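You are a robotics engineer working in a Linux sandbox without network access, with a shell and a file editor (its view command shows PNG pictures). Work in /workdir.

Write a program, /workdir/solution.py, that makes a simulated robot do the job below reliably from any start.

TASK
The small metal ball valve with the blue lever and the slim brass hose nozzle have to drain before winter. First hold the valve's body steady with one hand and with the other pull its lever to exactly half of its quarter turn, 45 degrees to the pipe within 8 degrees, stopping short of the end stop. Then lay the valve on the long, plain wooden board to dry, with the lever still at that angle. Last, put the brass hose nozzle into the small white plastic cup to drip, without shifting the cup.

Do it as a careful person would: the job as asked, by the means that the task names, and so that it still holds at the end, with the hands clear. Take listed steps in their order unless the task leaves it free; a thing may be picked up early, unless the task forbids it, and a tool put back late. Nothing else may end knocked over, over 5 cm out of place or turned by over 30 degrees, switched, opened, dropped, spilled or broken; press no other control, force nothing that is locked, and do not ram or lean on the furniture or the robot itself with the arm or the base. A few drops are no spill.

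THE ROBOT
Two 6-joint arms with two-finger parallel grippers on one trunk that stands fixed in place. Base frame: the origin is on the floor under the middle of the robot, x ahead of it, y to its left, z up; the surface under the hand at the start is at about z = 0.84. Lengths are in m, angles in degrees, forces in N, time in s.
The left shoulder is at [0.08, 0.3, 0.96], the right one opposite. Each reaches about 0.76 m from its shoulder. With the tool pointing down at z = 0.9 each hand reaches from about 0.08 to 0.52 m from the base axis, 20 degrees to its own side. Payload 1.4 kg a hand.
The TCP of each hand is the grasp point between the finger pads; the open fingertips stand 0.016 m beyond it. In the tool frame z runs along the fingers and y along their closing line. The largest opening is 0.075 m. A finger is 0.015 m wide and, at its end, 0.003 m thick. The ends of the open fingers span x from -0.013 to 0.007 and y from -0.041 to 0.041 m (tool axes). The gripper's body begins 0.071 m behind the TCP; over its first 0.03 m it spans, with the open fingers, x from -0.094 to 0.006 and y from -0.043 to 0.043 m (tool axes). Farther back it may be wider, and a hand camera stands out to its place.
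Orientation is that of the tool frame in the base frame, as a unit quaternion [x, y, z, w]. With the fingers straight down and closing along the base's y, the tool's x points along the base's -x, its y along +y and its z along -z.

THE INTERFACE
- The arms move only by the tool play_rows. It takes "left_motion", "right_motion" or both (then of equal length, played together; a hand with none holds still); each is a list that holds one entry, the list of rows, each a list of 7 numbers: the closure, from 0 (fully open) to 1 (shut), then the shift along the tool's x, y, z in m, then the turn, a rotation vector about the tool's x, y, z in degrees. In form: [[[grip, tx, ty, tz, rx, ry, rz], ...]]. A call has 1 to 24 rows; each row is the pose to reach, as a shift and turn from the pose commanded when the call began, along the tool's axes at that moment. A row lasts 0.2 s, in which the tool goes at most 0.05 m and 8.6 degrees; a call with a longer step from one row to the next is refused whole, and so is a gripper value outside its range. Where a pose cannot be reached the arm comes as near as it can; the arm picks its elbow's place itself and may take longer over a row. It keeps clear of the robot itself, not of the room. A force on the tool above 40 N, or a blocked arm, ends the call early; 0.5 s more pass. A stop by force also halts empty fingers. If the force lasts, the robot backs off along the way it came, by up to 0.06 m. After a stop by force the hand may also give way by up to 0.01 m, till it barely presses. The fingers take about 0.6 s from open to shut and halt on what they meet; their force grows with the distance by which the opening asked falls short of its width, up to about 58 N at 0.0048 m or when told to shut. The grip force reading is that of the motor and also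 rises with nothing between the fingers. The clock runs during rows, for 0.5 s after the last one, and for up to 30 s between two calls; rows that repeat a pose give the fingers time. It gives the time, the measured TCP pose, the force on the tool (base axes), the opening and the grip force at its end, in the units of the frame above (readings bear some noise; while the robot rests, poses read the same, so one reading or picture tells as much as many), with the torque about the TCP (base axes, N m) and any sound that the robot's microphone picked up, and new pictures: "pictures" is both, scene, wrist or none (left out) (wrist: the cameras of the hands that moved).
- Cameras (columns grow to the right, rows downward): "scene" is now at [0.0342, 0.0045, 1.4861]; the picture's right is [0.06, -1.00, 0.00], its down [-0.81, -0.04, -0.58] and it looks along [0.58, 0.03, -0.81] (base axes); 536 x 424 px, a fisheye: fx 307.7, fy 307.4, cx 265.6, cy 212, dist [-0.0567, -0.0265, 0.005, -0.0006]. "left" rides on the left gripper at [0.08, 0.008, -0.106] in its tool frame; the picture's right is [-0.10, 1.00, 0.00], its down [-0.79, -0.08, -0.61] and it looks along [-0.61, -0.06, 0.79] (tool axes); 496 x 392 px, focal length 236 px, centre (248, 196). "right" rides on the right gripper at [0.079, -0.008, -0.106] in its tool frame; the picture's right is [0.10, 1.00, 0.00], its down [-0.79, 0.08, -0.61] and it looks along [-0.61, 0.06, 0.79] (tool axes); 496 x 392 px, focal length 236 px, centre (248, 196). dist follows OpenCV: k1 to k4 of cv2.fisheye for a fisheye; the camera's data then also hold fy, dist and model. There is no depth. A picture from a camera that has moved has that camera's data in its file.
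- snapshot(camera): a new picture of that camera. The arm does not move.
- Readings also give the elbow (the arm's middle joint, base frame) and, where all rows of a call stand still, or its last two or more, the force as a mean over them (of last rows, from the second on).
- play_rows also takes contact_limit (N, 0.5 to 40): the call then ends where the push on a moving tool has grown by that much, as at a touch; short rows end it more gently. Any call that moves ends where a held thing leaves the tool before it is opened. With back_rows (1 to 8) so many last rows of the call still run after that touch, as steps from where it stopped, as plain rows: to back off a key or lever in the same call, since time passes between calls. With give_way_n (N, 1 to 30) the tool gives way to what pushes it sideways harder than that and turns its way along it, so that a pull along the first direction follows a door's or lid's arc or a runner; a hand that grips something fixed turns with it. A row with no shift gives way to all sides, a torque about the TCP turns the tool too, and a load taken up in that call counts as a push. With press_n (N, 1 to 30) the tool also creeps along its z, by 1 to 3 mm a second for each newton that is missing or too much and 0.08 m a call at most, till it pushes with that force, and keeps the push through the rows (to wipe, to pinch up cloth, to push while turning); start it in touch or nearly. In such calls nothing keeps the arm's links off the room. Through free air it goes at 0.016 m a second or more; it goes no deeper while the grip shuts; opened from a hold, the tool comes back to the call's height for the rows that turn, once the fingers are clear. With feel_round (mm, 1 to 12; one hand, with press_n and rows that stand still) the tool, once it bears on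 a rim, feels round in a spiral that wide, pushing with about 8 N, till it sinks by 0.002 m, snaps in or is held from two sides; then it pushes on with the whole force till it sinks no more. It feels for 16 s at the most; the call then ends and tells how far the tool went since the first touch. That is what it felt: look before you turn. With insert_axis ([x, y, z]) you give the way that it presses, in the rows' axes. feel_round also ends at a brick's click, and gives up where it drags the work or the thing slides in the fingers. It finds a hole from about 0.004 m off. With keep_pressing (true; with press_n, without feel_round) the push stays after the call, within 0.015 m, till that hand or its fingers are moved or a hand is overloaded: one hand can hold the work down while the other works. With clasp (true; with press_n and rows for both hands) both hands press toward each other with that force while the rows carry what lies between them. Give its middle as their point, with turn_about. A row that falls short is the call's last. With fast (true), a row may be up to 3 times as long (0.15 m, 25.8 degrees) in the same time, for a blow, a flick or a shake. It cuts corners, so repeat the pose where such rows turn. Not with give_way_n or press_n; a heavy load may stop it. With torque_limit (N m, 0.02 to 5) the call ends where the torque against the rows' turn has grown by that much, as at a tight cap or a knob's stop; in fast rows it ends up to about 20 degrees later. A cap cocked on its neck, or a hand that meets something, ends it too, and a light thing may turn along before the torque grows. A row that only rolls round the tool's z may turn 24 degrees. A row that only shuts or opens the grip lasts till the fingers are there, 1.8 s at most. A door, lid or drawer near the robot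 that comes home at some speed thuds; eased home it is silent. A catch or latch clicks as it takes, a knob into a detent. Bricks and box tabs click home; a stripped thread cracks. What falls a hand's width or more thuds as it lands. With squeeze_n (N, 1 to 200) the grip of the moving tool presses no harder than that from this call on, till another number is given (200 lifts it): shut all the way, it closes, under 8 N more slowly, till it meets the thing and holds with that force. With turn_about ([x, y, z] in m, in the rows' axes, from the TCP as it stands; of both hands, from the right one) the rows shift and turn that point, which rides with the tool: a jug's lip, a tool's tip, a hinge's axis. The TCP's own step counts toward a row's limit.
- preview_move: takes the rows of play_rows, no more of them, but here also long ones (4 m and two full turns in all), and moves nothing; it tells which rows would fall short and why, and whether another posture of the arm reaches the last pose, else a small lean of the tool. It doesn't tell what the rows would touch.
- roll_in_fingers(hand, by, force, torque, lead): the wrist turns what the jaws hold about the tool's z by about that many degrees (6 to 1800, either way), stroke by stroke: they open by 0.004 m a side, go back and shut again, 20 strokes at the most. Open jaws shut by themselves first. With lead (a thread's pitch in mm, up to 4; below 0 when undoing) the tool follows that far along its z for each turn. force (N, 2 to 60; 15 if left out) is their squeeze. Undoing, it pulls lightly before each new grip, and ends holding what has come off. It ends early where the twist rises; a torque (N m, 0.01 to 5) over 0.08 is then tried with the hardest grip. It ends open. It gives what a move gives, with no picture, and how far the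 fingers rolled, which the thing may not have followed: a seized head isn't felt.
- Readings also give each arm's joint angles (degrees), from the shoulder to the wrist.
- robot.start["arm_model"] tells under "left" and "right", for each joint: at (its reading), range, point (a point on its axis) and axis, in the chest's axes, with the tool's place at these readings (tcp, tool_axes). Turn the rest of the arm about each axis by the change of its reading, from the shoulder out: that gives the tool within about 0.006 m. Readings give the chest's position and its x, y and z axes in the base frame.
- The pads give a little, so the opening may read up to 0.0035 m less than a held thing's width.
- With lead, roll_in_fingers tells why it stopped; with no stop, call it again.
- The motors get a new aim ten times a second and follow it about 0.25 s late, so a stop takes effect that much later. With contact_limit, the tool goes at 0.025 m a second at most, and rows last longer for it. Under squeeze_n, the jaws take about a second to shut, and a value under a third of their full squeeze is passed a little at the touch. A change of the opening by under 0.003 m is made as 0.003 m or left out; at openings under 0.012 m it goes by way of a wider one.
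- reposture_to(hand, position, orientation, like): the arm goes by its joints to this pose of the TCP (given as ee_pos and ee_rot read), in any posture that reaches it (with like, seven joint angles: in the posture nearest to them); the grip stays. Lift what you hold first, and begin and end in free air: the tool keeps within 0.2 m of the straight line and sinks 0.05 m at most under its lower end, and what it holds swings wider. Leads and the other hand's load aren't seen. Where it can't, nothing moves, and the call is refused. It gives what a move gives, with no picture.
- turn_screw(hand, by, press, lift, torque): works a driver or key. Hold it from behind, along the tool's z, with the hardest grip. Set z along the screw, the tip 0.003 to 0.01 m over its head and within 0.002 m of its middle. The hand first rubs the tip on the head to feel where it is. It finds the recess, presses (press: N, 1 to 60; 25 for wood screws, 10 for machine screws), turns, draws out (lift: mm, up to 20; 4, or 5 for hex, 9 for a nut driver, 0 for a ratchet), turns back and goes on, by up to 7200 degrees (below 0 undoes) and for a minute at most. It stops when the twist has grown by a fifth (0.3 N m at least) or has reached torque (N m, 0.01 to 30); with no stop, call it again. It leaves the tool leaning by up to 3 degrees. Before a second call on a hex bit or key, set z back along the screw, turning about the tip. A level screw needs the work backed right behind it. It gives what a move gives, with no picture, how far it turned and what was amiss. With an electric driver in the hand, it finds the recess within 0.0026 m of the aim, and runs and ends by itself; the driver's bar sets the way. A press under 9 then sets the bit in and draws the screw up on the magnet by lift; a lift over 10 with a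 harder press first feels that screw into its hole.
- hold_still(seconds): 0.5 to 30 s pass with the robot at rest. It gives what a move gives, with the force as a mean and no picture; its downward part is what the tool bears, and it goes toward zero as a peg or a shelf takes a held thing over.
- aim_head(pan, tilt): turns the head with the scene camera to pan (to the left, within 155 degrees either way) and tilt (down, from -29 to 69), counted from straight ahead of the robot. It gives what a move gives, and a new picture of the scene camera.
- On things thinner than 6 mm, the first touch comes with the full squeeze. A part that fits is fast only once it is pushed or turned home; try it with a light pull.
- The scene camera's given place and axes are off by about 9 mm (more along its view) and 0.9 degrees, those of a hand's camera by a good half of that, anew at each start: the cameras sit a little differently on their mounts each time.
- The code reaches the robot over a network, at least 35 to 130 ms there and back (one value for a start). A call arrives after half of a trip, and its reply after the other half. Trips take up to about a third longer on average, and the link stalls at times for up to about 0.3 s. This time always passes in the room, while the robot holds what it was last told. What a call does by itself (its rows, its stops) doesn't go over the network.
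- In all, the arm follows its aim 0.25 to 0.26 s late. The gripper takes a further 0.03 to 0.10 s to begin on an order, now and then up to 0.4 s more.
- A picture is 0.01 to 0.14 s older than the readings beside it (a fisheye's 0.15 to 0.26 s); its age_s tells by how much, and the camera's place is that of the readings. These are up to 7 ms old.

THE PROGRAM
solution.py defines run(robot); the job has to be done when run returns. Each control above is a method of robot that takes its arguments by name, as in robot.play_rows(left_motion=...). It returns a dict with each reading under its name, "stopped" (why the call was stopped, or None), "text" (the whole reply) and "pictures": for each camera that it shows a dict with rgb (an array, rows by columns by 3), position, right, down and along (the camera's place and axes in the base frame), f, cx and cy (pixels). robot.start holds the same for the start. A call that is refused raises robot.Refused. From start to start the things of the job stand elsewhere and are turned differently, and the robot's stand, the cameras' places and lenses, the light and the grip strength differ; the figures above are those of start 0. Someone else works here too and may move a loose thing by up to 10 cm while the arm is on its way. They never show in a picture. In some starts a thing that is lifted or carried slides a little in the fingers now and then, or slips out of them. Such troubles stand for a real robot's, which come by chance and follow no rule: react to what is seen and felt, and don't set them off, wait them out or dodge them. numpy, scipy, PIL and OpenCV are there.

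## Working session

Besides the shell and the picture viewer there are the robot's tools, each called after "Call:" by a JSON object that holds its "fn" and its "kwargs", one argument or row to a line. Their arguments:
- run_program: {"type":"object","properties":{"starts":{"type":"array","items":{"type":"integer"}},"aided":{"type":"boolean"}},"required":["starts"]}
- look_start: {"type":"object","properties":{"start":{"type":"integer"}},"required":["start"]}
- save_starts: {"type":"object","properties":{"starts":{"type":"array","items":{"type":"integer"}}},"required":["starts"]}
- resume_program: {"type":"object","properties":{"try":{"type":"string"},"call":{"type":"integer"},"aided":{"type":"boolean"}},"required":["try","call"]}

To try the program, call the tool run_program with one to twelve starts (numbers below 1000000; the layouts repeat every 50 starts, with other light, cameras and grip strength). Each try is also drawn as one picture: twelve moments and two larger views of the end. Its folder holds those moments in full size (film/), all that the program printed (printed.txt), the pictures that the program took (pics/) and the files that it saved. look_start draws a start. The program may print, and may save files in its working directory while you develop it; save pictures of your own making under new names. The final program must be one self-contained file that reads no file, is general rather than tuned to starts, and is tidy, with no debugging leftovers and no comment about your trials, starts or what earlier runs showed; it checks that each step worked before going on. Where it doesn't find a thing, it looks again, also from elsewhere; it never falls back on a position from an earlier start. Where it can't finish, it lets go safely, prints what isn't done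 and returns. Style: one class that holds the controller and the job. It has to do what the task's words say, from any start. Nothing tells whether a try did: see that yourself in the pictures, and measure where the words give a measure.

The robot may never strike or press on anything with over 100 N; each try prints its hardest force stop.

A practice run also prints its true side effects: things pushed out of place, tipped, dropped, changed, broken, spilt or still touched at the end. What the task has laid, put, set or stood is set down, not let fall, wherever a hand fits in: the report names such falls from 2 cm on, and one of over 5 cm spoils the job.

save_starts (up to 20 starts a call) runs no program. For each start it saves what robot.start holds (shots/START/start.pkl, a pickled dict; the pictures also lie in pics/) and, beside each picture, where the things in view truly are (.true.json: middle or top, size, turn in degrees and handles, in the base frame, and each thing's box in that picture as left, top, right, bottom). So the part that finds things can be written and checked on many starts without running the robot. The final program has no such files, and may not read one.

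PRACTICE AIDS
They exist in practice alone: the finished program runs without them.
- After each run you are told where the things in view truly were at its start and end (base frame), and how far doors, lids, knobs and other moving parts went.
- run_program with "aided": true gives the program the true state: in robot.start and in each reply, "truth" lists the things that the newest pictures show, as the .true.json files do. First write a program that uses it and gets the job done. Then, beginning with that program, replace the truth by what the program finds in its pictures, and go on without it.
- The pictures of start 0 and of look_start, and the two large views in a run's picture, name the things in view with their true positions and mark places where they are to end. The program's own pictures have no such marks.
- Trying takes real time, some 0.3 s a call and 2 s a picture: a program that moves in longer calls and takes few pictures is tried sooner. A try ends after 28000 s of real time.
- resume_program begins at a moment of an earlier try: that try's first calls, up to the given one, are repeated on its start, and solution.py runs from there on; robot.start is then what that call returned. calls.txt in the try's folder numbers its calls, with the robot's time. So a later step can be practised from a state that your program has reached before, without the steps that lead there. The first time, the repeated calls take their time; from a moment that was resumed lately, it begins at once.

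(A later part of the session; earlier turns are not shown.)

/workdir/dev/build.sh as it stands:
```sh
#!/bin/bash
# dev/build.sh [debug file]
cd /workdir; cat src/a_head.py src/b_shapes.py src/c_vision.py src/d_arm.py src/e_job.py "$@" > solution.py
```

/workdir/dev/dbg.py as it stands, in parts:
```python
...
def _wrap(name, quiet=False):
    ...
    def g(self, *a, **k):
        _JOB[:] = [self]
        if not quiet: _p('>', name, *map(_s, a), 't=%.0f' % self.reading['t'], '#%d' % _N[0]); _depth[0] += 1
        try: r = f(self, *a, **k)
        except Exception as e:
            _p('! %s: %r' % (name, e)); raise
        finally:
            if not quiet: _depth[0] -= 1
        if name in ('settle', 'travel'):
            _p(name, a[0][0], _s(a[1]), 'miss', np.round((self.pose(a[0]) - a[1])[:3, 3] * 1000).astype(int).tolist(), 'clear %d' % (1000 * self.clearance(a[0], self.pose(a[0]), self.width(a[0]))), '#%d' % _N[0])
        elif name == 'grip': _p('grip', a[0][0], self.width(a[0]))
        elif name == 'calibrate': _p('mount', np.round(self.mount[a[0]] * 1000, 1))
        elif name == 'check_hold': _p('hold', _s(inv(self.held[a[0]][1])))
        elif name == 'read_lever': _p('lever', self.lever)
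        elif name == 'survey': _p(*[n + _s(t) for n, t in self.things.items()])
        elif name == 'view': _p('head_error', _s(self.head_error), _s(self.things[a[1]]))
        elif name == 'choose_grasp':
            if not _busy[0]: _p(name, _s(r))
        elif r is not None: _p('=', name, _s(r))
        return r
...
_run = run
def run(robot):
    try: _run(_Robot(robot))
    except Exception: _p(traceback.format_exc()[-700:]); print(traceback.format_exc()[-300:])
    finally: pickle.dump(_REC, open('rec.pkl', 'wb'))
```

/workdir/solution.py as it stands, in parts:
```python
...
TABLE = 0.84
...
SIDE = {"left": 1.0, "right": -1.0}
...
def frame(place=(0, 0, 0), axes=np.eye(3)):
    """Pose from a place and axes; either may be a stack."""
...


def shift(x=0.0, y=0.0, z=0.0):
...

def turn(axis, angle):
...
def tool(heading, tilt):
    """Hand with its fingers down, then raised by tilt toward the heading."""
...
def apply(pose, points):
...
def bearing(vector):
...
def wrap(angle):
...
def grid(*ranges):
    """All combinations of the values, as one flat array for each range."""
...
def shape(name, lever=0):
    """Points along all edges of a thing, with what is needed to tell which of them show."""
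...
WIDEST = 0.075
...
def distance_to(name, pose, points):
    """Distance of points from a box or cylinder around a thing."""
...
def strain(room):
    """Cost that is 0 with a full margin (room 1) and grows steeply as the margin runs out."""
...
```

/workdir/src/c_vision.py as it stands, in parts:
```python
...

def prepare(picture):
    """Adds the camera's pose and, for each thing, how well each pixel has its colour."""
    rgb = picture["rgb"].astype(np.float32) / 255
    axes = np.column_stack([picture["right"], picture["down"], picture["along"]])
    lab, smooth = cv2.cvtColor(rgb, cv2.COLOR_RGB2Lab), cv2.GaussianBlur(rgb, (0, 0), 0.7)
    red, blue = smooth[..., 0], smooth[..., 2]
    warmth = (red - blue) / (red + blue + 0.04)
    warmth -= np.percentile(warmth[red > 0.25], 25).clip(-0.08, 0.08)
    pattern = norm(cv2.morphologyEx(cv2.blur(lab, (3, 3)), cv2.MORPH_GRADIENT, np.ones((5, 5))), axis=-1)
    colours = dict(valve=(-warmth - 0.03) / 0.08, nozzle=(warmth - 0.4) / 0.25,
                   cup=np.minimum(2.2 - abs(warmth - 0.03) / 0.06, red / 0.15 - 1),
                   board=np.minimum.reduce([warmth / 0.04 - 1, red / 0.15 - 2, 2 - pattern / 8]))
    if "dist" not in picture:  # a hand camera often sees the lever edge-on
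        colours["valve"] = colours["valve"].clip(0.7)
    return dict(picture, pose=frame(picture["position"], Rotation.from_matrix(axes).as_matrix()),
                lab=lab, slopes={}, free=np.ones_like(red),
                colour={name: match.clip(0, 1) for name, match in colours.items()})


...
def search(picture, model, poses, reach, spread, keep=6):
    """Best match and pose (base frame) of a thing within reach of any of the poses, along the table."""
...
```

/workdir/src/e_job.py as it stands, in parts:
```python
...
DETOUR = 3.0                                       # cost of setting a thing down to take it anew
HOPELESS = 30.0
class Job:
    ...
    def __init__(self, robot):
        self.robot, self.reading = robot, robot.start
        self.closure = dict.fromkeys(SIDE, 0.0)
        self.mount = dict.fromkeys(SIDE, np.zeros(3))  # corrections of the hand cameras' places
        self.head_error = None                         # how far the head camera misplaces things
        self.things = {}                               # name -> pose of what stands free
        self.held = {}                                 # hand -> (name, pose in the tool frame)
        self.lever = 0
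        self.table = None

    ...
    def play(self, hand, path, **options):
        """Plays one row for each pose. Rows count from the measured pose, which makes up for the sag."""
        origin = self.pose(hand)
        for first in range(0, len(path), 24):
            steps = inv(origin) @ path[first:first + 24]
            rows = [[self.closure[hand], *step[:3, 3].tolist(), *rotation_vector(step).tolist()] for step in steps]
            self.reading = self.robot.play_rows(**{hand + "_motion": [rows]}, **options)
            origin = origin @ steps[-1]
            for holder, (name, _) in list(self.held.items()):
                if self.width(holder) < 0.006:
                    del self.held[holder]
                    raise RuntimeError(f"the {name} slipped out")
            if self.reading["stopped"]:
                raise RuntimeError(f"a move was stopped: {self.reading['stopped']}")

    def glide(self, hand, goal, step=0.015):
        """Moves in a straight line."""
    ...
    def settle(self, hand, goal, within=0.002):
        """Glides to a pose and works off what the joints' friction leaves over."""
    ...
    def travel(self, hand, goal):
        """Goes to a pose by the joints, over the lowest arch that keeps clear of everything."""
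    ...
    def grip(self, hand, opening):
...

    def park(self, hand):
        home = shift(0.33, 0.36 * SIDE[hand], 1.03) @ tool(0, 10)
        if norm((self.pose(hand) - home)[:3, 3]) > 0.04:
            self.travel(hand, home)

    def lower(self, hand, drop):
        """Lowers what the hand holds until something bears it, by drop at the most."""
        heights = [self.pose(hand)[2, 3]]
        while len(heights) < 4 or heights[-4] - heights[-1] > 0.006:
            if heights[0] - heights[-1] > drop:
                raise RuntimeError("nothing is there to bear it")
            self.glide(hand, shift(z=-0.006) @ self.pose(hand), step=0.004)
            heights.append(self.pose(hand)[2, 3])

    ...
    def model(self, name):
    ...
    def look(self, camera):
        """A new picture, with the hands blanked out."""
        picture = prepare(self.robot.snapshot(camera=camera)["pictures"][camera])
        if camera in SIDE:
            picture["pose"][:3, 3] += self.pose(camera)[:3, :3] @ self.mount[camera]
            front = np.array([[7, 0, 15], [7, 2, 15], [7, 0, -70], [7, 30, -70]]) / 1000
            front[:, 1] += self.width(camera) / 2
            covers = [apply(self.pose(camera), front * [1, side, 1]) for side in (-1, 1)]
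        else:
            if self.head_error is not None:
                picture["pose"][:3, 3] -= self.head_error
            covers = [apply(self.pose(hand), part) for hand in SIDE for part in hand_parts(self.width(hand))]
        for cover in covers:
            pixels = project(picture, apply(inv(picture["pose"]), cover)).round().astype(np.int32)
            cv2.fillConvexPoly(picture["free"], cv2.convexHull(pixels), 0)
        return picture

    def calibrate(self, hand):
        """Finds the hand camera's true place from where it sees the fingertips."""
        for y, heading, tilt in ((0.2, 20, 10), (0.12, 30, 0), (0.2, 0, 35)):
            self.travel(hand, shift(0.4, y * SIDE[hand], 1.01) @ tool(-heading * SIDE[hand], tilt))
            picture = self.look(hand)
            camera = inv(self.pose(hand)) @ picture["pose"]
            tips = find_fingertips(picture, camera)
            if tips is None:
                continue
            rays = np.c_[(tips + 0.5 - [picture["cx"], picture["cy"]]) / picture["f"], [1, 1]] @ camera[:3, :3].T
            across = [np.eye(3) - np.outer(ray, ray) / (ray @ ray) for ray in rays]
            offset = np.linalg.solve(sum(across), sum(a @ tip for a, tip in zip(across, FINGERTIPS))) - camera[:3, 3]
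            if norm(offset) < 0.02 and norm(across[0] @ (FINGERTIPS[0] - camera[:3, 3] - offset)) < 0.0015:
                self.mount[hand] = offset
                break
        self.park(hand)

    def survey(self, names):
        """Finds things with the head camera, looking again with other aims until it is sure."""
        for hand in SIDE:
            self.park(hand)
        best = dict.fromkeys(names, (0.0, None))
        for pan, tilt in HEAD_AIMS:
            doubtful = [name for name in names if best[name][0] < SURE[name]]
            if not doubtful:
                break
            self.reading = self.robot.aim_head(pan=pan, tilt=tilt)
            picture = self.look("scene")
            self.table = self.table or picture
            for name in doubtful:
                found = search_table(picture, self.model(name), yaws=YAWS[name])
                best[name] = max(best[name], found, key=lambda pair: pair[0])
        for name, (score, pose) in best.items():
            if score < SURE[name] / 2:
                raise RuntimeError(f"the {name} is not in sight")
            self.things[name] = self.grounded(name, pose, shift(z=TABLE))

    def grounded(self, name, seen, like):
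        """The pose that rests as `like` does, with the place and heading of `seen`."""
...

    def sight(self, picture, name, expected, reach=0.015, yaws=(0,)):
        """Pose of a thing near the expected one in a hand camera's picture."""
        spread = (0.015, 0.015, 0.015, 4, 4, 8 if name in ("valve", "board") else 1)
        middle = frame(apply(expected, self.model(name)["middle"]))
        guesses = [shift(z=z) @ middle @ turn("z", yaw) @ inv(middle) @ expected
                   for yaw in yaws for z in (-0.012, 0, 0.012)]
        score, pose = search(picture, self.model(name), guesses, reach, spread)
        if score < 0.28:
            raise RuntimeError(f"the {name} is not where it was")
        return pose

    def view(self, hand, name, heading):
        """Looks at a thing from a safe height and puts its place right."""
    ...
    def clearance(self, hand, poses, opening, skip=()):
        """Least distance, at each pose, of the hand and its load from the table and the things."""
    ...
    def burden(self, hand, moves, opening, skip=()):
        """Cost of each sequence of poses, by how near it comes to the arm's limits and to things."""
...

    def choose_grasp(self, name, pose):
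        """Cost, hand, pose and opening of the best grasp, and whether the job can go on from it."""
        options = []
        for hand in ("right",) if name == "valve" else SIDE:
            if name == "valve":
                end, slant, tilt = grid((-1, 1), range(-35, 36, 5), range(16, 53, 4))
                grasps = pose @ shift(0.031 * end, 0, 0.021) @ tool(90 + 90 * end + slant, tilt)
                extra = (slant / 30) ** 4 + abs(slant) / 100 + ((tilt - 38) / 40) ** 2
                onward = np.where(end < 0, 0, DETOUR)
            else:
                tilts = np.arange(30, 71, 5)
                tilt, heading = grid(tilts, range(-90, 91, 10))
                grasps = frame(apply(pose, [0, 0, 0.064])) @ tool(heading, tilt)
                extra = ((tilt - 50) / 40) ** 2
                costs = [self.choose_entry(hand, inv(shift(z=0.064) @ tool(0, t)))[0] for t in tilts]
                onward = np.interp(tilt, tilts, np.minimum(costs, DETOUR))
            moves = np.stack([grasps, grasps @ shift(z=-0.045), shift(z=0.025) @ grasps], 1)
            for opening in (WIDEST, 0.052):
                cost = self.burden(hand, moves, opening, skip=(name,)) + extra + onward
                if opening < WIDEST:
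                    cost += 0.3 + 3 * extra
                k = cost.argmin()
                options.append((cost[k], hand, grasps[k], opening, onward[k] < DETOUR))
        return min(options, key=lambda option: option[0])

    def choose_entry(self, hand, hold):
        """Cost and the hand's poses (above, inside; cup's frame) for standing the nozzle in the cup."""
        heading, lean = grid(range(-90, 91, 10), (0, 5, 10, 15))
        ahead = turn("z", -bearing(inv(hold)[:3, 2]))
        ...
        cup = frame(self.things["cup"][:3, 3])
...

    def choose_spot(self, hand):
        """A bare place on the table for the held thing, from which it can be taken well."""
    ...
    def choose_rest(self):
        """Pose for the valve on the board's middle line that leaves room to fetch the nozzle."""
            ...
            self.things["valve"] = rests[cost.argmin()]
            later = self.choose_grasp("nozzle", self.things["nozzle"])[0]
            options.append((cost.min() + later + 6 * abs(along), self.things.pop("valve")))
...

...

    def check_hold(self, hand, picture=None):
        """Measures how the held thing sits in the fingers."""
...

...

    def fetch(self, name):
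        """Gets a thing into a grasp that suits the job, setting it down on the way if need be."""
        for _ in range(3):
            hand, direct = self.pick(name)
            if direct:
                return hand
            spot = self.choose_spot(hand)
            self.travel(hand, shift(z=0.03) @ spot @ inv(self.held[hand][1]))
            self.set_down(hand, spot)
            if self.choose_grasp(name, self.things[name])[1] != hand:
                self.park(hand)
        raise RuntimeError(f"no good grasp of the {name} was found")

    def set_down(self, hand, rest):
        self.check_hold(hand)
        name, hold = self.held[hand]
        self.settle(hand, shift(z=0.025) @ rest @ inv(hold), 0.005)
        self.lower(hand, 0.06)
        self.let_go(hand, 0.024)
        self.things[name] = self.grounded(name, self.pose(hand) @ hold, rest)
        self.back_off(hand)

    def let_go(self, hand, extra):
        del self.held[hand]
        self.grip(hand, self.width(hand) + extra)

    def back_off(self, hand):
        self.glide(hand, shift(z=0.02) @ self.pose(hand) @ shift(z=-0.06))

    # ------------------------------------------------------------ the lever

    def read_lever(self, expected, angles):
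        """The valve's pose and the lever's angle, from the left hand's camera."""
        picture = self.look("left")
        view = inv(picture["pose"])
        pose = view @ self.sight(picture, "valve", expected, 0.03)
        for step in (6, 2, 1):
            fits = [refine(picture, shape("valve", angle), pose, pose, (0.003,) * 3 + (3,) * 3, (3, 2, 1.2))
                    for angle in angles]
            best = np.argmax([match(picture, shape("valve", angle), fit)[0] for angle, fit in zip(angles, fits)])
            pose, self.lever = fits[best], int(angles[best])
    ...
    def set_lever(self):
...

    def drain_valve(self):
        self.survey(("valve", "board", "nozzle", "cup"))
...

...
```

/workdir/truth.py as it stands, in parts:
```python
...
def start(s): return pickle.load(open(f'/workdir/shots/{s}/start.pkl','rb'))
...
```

```bash
cd /workdir; python3 - <<'E'
p='src/e_job.py'; s=open(p).read()
def rep(a,b,n=1):
    global s
    assert s.count(a)>=1,a
    s=s.replace(a,b) if n==0 else s.replace(a,b,n)
def between(a,b,new):
    global s
    i=s.index(a); j=s.index(b,i); s=s[:i]+new+s[j:]
rep("""        self.mount = dict.fromkeys(SIDE, np.zeros(3))  # corrections of the hand cameras' places
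""","""        self.mount = {hand: inv(self.pose(hand)) @ camera_pose(robot.start["pictures"][hand]) for hand in SIDE}
        self.mount_error = dict.fromkeys(SIDE, np.zeros(3))
""")
rep("""        self.lever = 0
""","""        self.origin = {}                               # hand -> its pose and opening when it took its load
        self.lever = 0
""")
rep("""            for holder, (name, _) in list(self.held.items()):
                if self.width(holder) < 0.006:
                    del self.held[holder]
                    raise RuntimeError(f"the {name} slipped out")
""","""            for holder, (name, _) in self.held.items():
                if self.width(holder) < self.origin[holder][1] - 0.005:
                    raise RuntimeError(f"the {name} slipped")
""")
between("    def park(self","    def lower(","""    def park(self, hand):
        \"\"\"Takes the hand out of the head camera's view; a load stays above the place it came from.\"\"\"
        home = shift(0.33, 0.36 * SIDE[hand], 1.03) @ tool(0, 10)
        if hand in self.held:
            home = shift(z=0.1) @ self.origin[hand][0]
        if norm((self.pose(hand) - home)[:3, 3]) > 0.03:
            self.travel(hand, home)

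""")
between("        if camera in SIDE:\n            picture[\"pose\"]","            front = np","""        if camera in SIDE:
            picture["tool"] = picture["pose"] @ inv(self.mount[camera])
            picture["pose"] = picture["tool"] @ frame(self.mount_error[camera]) @ self.mount[camera]
""")
rep("covers = [apply(self.pose(camera), front","covers = [apply(picture[\"tool\"], front")
rep("""            picture = self.look(hand)
            camera = inv(self.pose(hand)) @ picture["pose"]
""","""            picture, camera = self.look(hand), self.mount[hand]
""")
rep("self.mount[hand] = offset","self.mount_error[hand] = offset")
rep("""        best = dict.fromkeys(names, (0.0, None))
""","""        names = [name for name in names if name not in (load for load, _ in self.held.values())]
        best = dict.fromkeys(names, (0.0, None))
""")
rep("self.table = self.table or picture","self.table = picture if doubtful == names else self.table")
between("    def check_hold(","    def fetch(",'''    def check_hold(self, hand):
        """Measures how the held thing sits in the fingers. Returns the picture."""
        (name, hold), picture = self.held[hand], self.look(hand)
        self.held[hand] = name, inv(picture["tool"]) @ self.sight(picture, name, picture["tool"] @ hold, 0.012)
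        return picture

    def nudge(self, path):
        """Turns the valve on the table by pushing one of its ends with the shut fingers."""
        self.closure["right"] = 1.0
        self.travel("right", shift(z=0.06) @ self.things["valve"] @ path[0])
        valve = self.sight(self.look("right"), "valve", self.things["valve"], 0.03)
        self.settle("right", valve @ path[0], 0.004)
        valve = self.sight(self.look("right"), "valve", valve)
        self.settle("right", valve @ path[0], 0.003)
        self.glide("right", valve @ path[1], step=0.004)
        self.glide("right", shift(z=0.01) @ valve @ path[0])
        self.glide("right", shift(z=0.06) @ self.pose("right"))
        self.survey(["valve"])

    def pick(self, name):
        """Takes a thing up. Returns the hand, and whether the job can go on from this grasp."""
        _, hand, grasp, _, _ = self.choose_grasp(name)
        self.closure[hand] = 0.0
        self.view(hand, name, bearing(grasp[:3, 2]))
        cost, chosen, grasp, opening, direct = self.choose_grasp(name)
        if name == "valve" and cost > DETOUR + 1.5:
            price, path = self.choose_nudge()
            if price < cost:
                self.nudge(path)
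                return self.pick(name)
        if cost > HOPELESS:
            raise RuntimeError(f"the {name} is out of reach")
        if chosen != hand:
            self.park(hand)
            hand = chosen
        seen = self.things[name]
        grasp = inv(seen) @ grasp
        self.closure[hand] = 1 - opening / WIDEST
        self.travel(hand, shift(z=0.015) @ seen @ grasp @ shift(z=-0.055))
        for back in (0.025, 0, 0):
            seen = self.sight(self.look(hand), name, seen, 0.025)
            self.things[name] = self.grounded(name, seen, self.things[name])
            self.settle(hand, seen @ grasp @ shift(z=-back), 0.003)
        self.grip(hand, 0)
        if not 0.012 < self.width(hand) < 0.031:
            raise RuntimeError(f"the fingers missed the {name}")
        if name == "valve":
            slant = wrap(2 * bearing(grasp[:3, 2])) / 2
            grasp = frame(grasp[:3, 3]) @ turn("z", -slant) @ frame(axes=grasp[:3, :3])
        self.held[hand], self.origin[hand] = (name, inv(grasp)), (self.pose(hand), self.width(hand))
        del self.things[name]
        self.glide(hand, shift(z=0.05) @ self.pose(hand), step=0.008)
        self.check_hold(hand)
        return hand, direct

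''')
between("    def fetch(","    # ------------------------------------------------------------ the lever",'''    def fetch(self, name):
        """Gets a thing into a grasp that suits the job, setting it down on the way if need be."""
        for hand in self.held:
            return hand
        for _ in range(3):
            hand, direct = self.pick(name)
            if direct:
                return hand
            spot = self.choose_spot(hand)
            self.travel(hand, shift(z=0.03) @ spot @ inv(self.held[hand][1]))
            self.set_down(hand, spot)
            if self.choose_grasp(name)[1] != hand:
                self.park(hand)
        raise RuntimeError(f"no good grasp of the {name} was found")

    def set_down(self, hand, rest):
        self.check_hold(hand)
        name, hold = self.held[hand]
        self.settle(hand, shift(z=0.025) @ rest @ inv(hold), 0.005)
        self.lower(hand, 0.06)
        self.things[name] = self.grounded(name, self.pose(hand) @ hold, rest)
        self.let_go(hand, 0.024)

    def let_go(self, hand, wider, back=0.05):
        self.held.pop(hand, None)
        self.grip(hand, self.width(hand) + wider)
        self.glide(hand, shift(z=0.03) @ self.pose(hand) @ shift(z=-back), step=0.01)

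    def recover(self, keep):
        """After a mishap: frees the hands, except (with keep) one that still holds its load well."""
        self.reading = self.robot.hold_still(seconds=0.5)
        if "left" not in self.held and self.clearance("left", self.pose("left"), WIDEST) < 0.14 or self.closure["left"]:
            pass
        for hand in SIDE:
            if hand in self.held and self.width(hand) > 0.005:
                place, width = self.origin[hand]
                firm = self.width(hand) > width - 0.003
                self.origin[hand] = place, self.width(hand)
                if keep and firm:
                    continue
                if norm((self.pose(hand) - place)[:2, 3]) > 0.03:
                    self.park(hand)
                self.origin[hand] = place, 0
                self.lower(hand, self.pose(hand)[2, 3] - TABLE)
                self.let_go(hand, 0.024)
            elif self.pose(hand)[2, 3] < 1.0 or hand in self.held:
                self.let_go(hand, 0.04 - min(self.width(hand), 0.04))
            self.park(hand)

''')
rep("""        if "left" not in self.held and self.clearance("left", self.pose("left"), WIDEST) < 0.14 or self.closure["left"]:
            pass
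""","")
rep("def choose_grasp(self, name, pose):","def choose_grasp(self, name, pose=None):")
rep("""        options = []
        for hand in ("right",)""","""        pose, options = self.things[name] if pose is None else pose, []
        for hand in ("right",)""")
rep("""                onward = np.where(end < 0, 0, DETOUR)
""","""                if self.lever > 10:
                    extra += HOPELESS * ((end > 0) | (abs(slant) > 20))
                onward = np.where(end < 0, 0, DETOUR)
""")
rep("""self.choose_grasp("nozzle", self.things["nozzle"])""","""self.choose_grasp("nozzle")""")
rep("""    def choose_entry(""",'''    def choose_nudge(self):
        """Cost, and first and last pose (valve's frame), of the push that best frees the valve for a grasp."""
        valve, options = self.things["valve"], []
        for end, side, stroke in product((-1, 1), (-1, 1), (0.028, 0.042)):
            heading, tilt = grid(range(0, 360, 10), (36, 42, 48))
            ahead = tool(heading, 90)[:, :3, 2]
            hands = frame(-0.003 * ahead) @ tool(heading, tilt)
            contact = 0.018 + 0.008 * abs(ahead[:, 1])
            paths = np.stack([shift(0.033 * end, side * (contact + gap), 0.023) @ hands for gap in (0.013, -stroke)], 1)
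            moves = valve @ np.concatenate([paths, shift(z=0.05) @ paths[:, :1]], 1)
            cost = self.burden("right", moves, 0, skip=("valve",))
            cost += HOPELESS * ((side * ahead[:, 1] > 0.2) | (end * ahead[:, 0] > 0.4))
            pivot = shift(x=-0.015 * end)
            turned = valve @ pivot @ turn("z", -end * side * np.degrees(np.arctan(stroke / 0.048))) @ inv(pivot)
            room = min(distance_to(name, pose, apply(turned, self.model("valve")["corners"])).min()
                       for name, pose in self.things.items() if name != "valve")
            later = 1.5 + strain(room / 0.02) + self.choose_grasp("valve", turned)[0]
            options.append((cost.min() + later, paths[cost.argmin()]))
        return min(options, key=lambda option: option[0])

    def choose_entry(''')
between("    def drain_valve(","def run(robot)",'''    def lay_valve(self):
        rest = inv(self.things["board"]) @ self.choose_rest()
        for height in (0.04, 0.025):
            self.travel("right", shift(z=height) @ self.things["board"] @ rest @ inv(self.held["right"][1]))
            picture, board = self.look("scene"), self.things["board"]
            score, board = search(picture, shape("board"), [board], 0.02, (0.01, 0.01, 0.003, 1, 1, 5))
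            self.sight(self.look("right"), "board", board, 0.03, least=0)
            if score < 0.2:
                raise RuntimeError("the board is not where it was")
            self.things["board"] = self.grounded("board", board, self.things["board"])
        self.set_down("right", self.things["board"] @ rest)
        self.park("right")

    def drain_valve(self):
        self.survey(["valve", "board", "nozzle", "cup"])
        self.fetch("valve")
        self.set_lever()
        self.lay_valve()

    def drain_nozzle(self):
        self.survey(["nozzle", "cup"])
        hand = self.fetch("nozzle")
        _, above, inside = self.choose_entry(hand, self.held[hand][1])
        cup = frame(self.things["cup"][:3, 3])
        aside = frame(-0.05 * turn("z", bearing(above[:3, 2]))[:3, 0])
        self.travel(hand, shift(z=0.008) @ aside @ cup @ above)
        for _ in range(2):
            cup = self.sight(self.check_hold(hand), "cup", cup, 0.03)
            _, above, inside = self.choose_entry(hand, self.held[hand][1])
            self.settle(hand, cup @ above, 0.004)
        self.settle(hand, shift(z=0.04) @ cup @ inside, 0.004)
        cup = self.sight(self.look(hand), "cup", cup)
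        self.settle(hand, shift(z=0.02) @ cup @ inside, 0.003)
        self.lower(hand, 0.04)
        self.let_go(hand, 0.016, back=0)
        self.look(hand)
        self.park(hand)

    def attempt(self, step):
        """Tries a step until it works. Returns what went wrong if it never does."""
        for number in range(6):
            try:
                return step()
            except (RuntimeError, self.robot.Refused) as error:
                trouble = error
            for _ in range(3):
                try:
                    self.recover(keep=number in (0, 2, 4))
                    break
                except (RuntimeError, self.robot.Refused) as error:
                    trouble = error
        return trouble

    def run(self):
        for hand in SIDE:
            self.calibrate(hand)
        steps = {"setting the lever and laying the valve on the board": self.drain_valve,
                 "putting the nozzle into the cup": self.drain_nozzle}
        for number, step in enumerate(steps.values()):
            trouble = self.attempt(step)
            if trouble:
                print(f"Not done: {'; '.join(list(steps)[number:])} ({trouble}).")
                return
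        print("Done.")


''')
rep("reach=0.015, yaws=(0,)):","reach=0.015, yaws=(0,), least=0.28):"); rep("if score < 0.28:","if score < least:")
open(p,'w').write(s)
p='src/c_vision.py'; s=open(p).read()
rep("""def prepare(picture):""","""def camera_pose(picture):
    axes = np.column_stack([picture["right"], picture["down"], picture["along"]])
    return frame(picture["position"], Rotation.from_matrix(axes).as_matrix())


def prepare(picture):""")
rep("""    axes = np.column_stack([picture["right"], picture["down"], picture["along"]])
    lab,""","    lab,")
rep("""pose=frame(picture["position"], Rotation.from_matrix(axes).as_matrix()),
                lab=""","""pose=camera_pose(picture), lab=""")
open(p,'w').write(s)
E
sed -i 's/self.mount\[a\[0\]\]/self.mount_error[a[0]]/' dev/dbg.py; dev/build.sh dev/dbg.py; python3 -c "import ast;ast.parse(open('solution.py').read())"
```

```text
(no output)
```

Call:
{"fn": "run_program", "kwargs": {
  "starts": [3,9],
  "aided": true
}}

```text
start 3: the program ran to its end; ended at 146 s after 110 calls; force stops 0; side effects: none; picture: runs/016_start3/film.png
truly, at the start (base frame, m): ball valve middle [0.552, -0.052, 0.862], turned 2.0 degrees; ball valve lever middle [0.567, -0.051, 0.888], turned to 0.0 degrees (shut 90.0, open 0.0); oak shelf board middle [0.4, 0.153, 0.85], turned 74.0 degrees; hose nozzle middle [0.51, 0.132, 0.882], turned -180.0 degrees; mixing cup middle [0.569, 0.242, 0.873], turned 83.0 degrees; chore list middle [0.535, -0.23, 0.84], its own corners [[0.584, -0.156, 0.84], [0.474, -0.165, 0.84], [0.486, -0.305, 0.84], [0.596, -0.295, 0.84]], 100% lying open; trailer hubcap middle [0.44, -0.5, 0.853], turned -90.0 degrees; wheel cloth middle [0.677, -0.397, 0.843], its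 own corners [[0.746, -0.472, 0.844], [0.749, -0.333, 0.843], [0.611, -0.325, 0.845], [0.608, -0.464, 0.843]], 100% lying open; waxing brush middle [0.681, 0.157, 0.882], turned 90.0 degrees; tin of paste wax middle [0.73, -0.21, 0.853], turned 90.0 degrees; sanding block middle [0.74, -0.05, 0.855], turned 90.0 degrees; spray bottle middle [0.75, -0.55, 0.975], turned -70.0 degrees; spray bottle trigger middle [0.737, -0.516, 1.065], turned to -0.0 degrees (shut 0.0, open 20.0)
truly, at the end (base frame, m): ball valve middle [0.407, 0.162, 0.882], turned 81.0 degrees; ball valve lever middle [0.42, 0.171, 0.908], turned to 44.8 degrees (shut 90.0, open 0.0); oak shelf board middle [0.4, 0.153, 0.85], turned 74.0 degrees; hose nozzle middle [0.574, 0.234, 0.887], turned 176.0 degrees; mixing cup middle [0.573, 0.24, 0.873], turned 82.0 degrees; trailer hubcap middle [0.44, -0.5, 0.853], turned -90.0 degrees; chore list middle [0.535, -0.23, 0.84], its own corners [[0.584, -0.156, 0.84], [0.474, -0.165, 0.84], [0.486, -0.305, 0.84], [0.596, -0.295, 0.84]], 100% lying open; wheel cloth middle [0.677, -0.397, 0.843], its own corners [[0.746, -0.472, 0.844], [0.749, -0.333, 0.843], [0.611, -0.325, 0.845], [0.608, -0.464, 0.843]], 100% lying open; spray bottle trigger middle [0.737, -0.516, 1.065], turned to -0.0 degrees (shut 0.0, open 20.0); waxing brush middle [0.681, 0.157, 0.882], turned 90.0 degrees
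truly, parts that move: ball valve lever turns from 90 (shut) to 0 (open) degrees: 0 at the start, 0 to 44.9 on the way, 44.8 at the end; spray bottle trigger turns from 0 (shut) to 20 (open) degrees: -0 at the start, -0 to -0 on the way, -0 at the end
Done.

start 9: the program ran to its end; ended at 286 s after 197 calls; force stops 0; side effects: none; picture: runs/016_start9/film.png
truly, at the start (base frame, m): ball valve middle [0.495, -0.063, 0.862], turned 94.0 degrees; ball valve lever middle [0.494, -0.048, 0.888], turned to 0.0 degrees (shut 90.0, open 0.0); oak shelf board middle [0.454, 0.144, 0.85], turned 105.0 degrees; hose nozzle middle [0.591, 0.06, 0.882], turned -106.0 degrees; mixing cup middle [0.637, 0.173, 0.873], turned 108.0 degrees; chore list middle [0.585, -0.28, 0.84], its own corners [[0.634, -0.206, 0.84], [0.524, -0.215, 0.84], [0.536, -0.355, 0.84], [0.646, -0.345, 0.84]], 100% lying open; trailer hubcap middle [0.49, -0.55, 0.853], turned -90.0 degrees; wheel cloth middle [0.727, -0.447, 0.843], its own corners [[0.796, -0.522, 0.844], [0.799, -0.383, 0.843], [0.661, -0.375, 0.845], [0.658, -0.514, 0.843]], 100% lying open; tin of paste wax middle [0.78, -0.26, 0.853], turned 90.0 degrees; waxing brush middle [0.77, 0.161, 0.882], turned 90.0 degrees; sanding block middle [0.79, -0.1, 0.855], turned 90.0 degrees
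truly, at the end (base frame, m): ball valve middle [0.468, 0.162, 0.882], turned 85.0 degrees; ball valve lever middle [0.479, 0.172, 0.908], turned to 44.1 degrees (shut 90.0, open 0.0); oak shelf board middle [0.454, 0.144, 0.85], turned 105.0 degrees; hose nozzle middle [0.633, -0.006, 0.85], turned -161.0 degrees; mixing cup middle [0.637, 0.173, 0.873], turned 108.0 degrees; trailer hubcap middle [0.49, -0.55, 0.853], turned -90.0 degrees; chore list middle [0.585, -0.28, 0.84], its own corners [[0.634, -0.206, 0.84], [0.524, -0.215, 0.84], [0.536, -0.355, 0.84], [0.646, -0.345, 0.84]], 100% lying open; wheel cloth middle [0.727, -0.447, 0.843], its own corners [[0.796, -0.522, 0.844], [0.799, -0.383, 0.843], [0.661, -0.375, 0.845], [0.658, -0.514, 0.843]], 100% lying open
truly, parts that move: ball valve lever turns from 90 (shut) to 0 (open) degrees: 0 at the start, 0 to 44.1 on the way, 44.1 at the end; spray bottle trigger turns from 0 (shut) to 20 (open) degrees: -0 at the start, -0 to -0 on the way, -0 at the end
Not done: putting the nozzle into the cup (the nozzle is not where it was).
```

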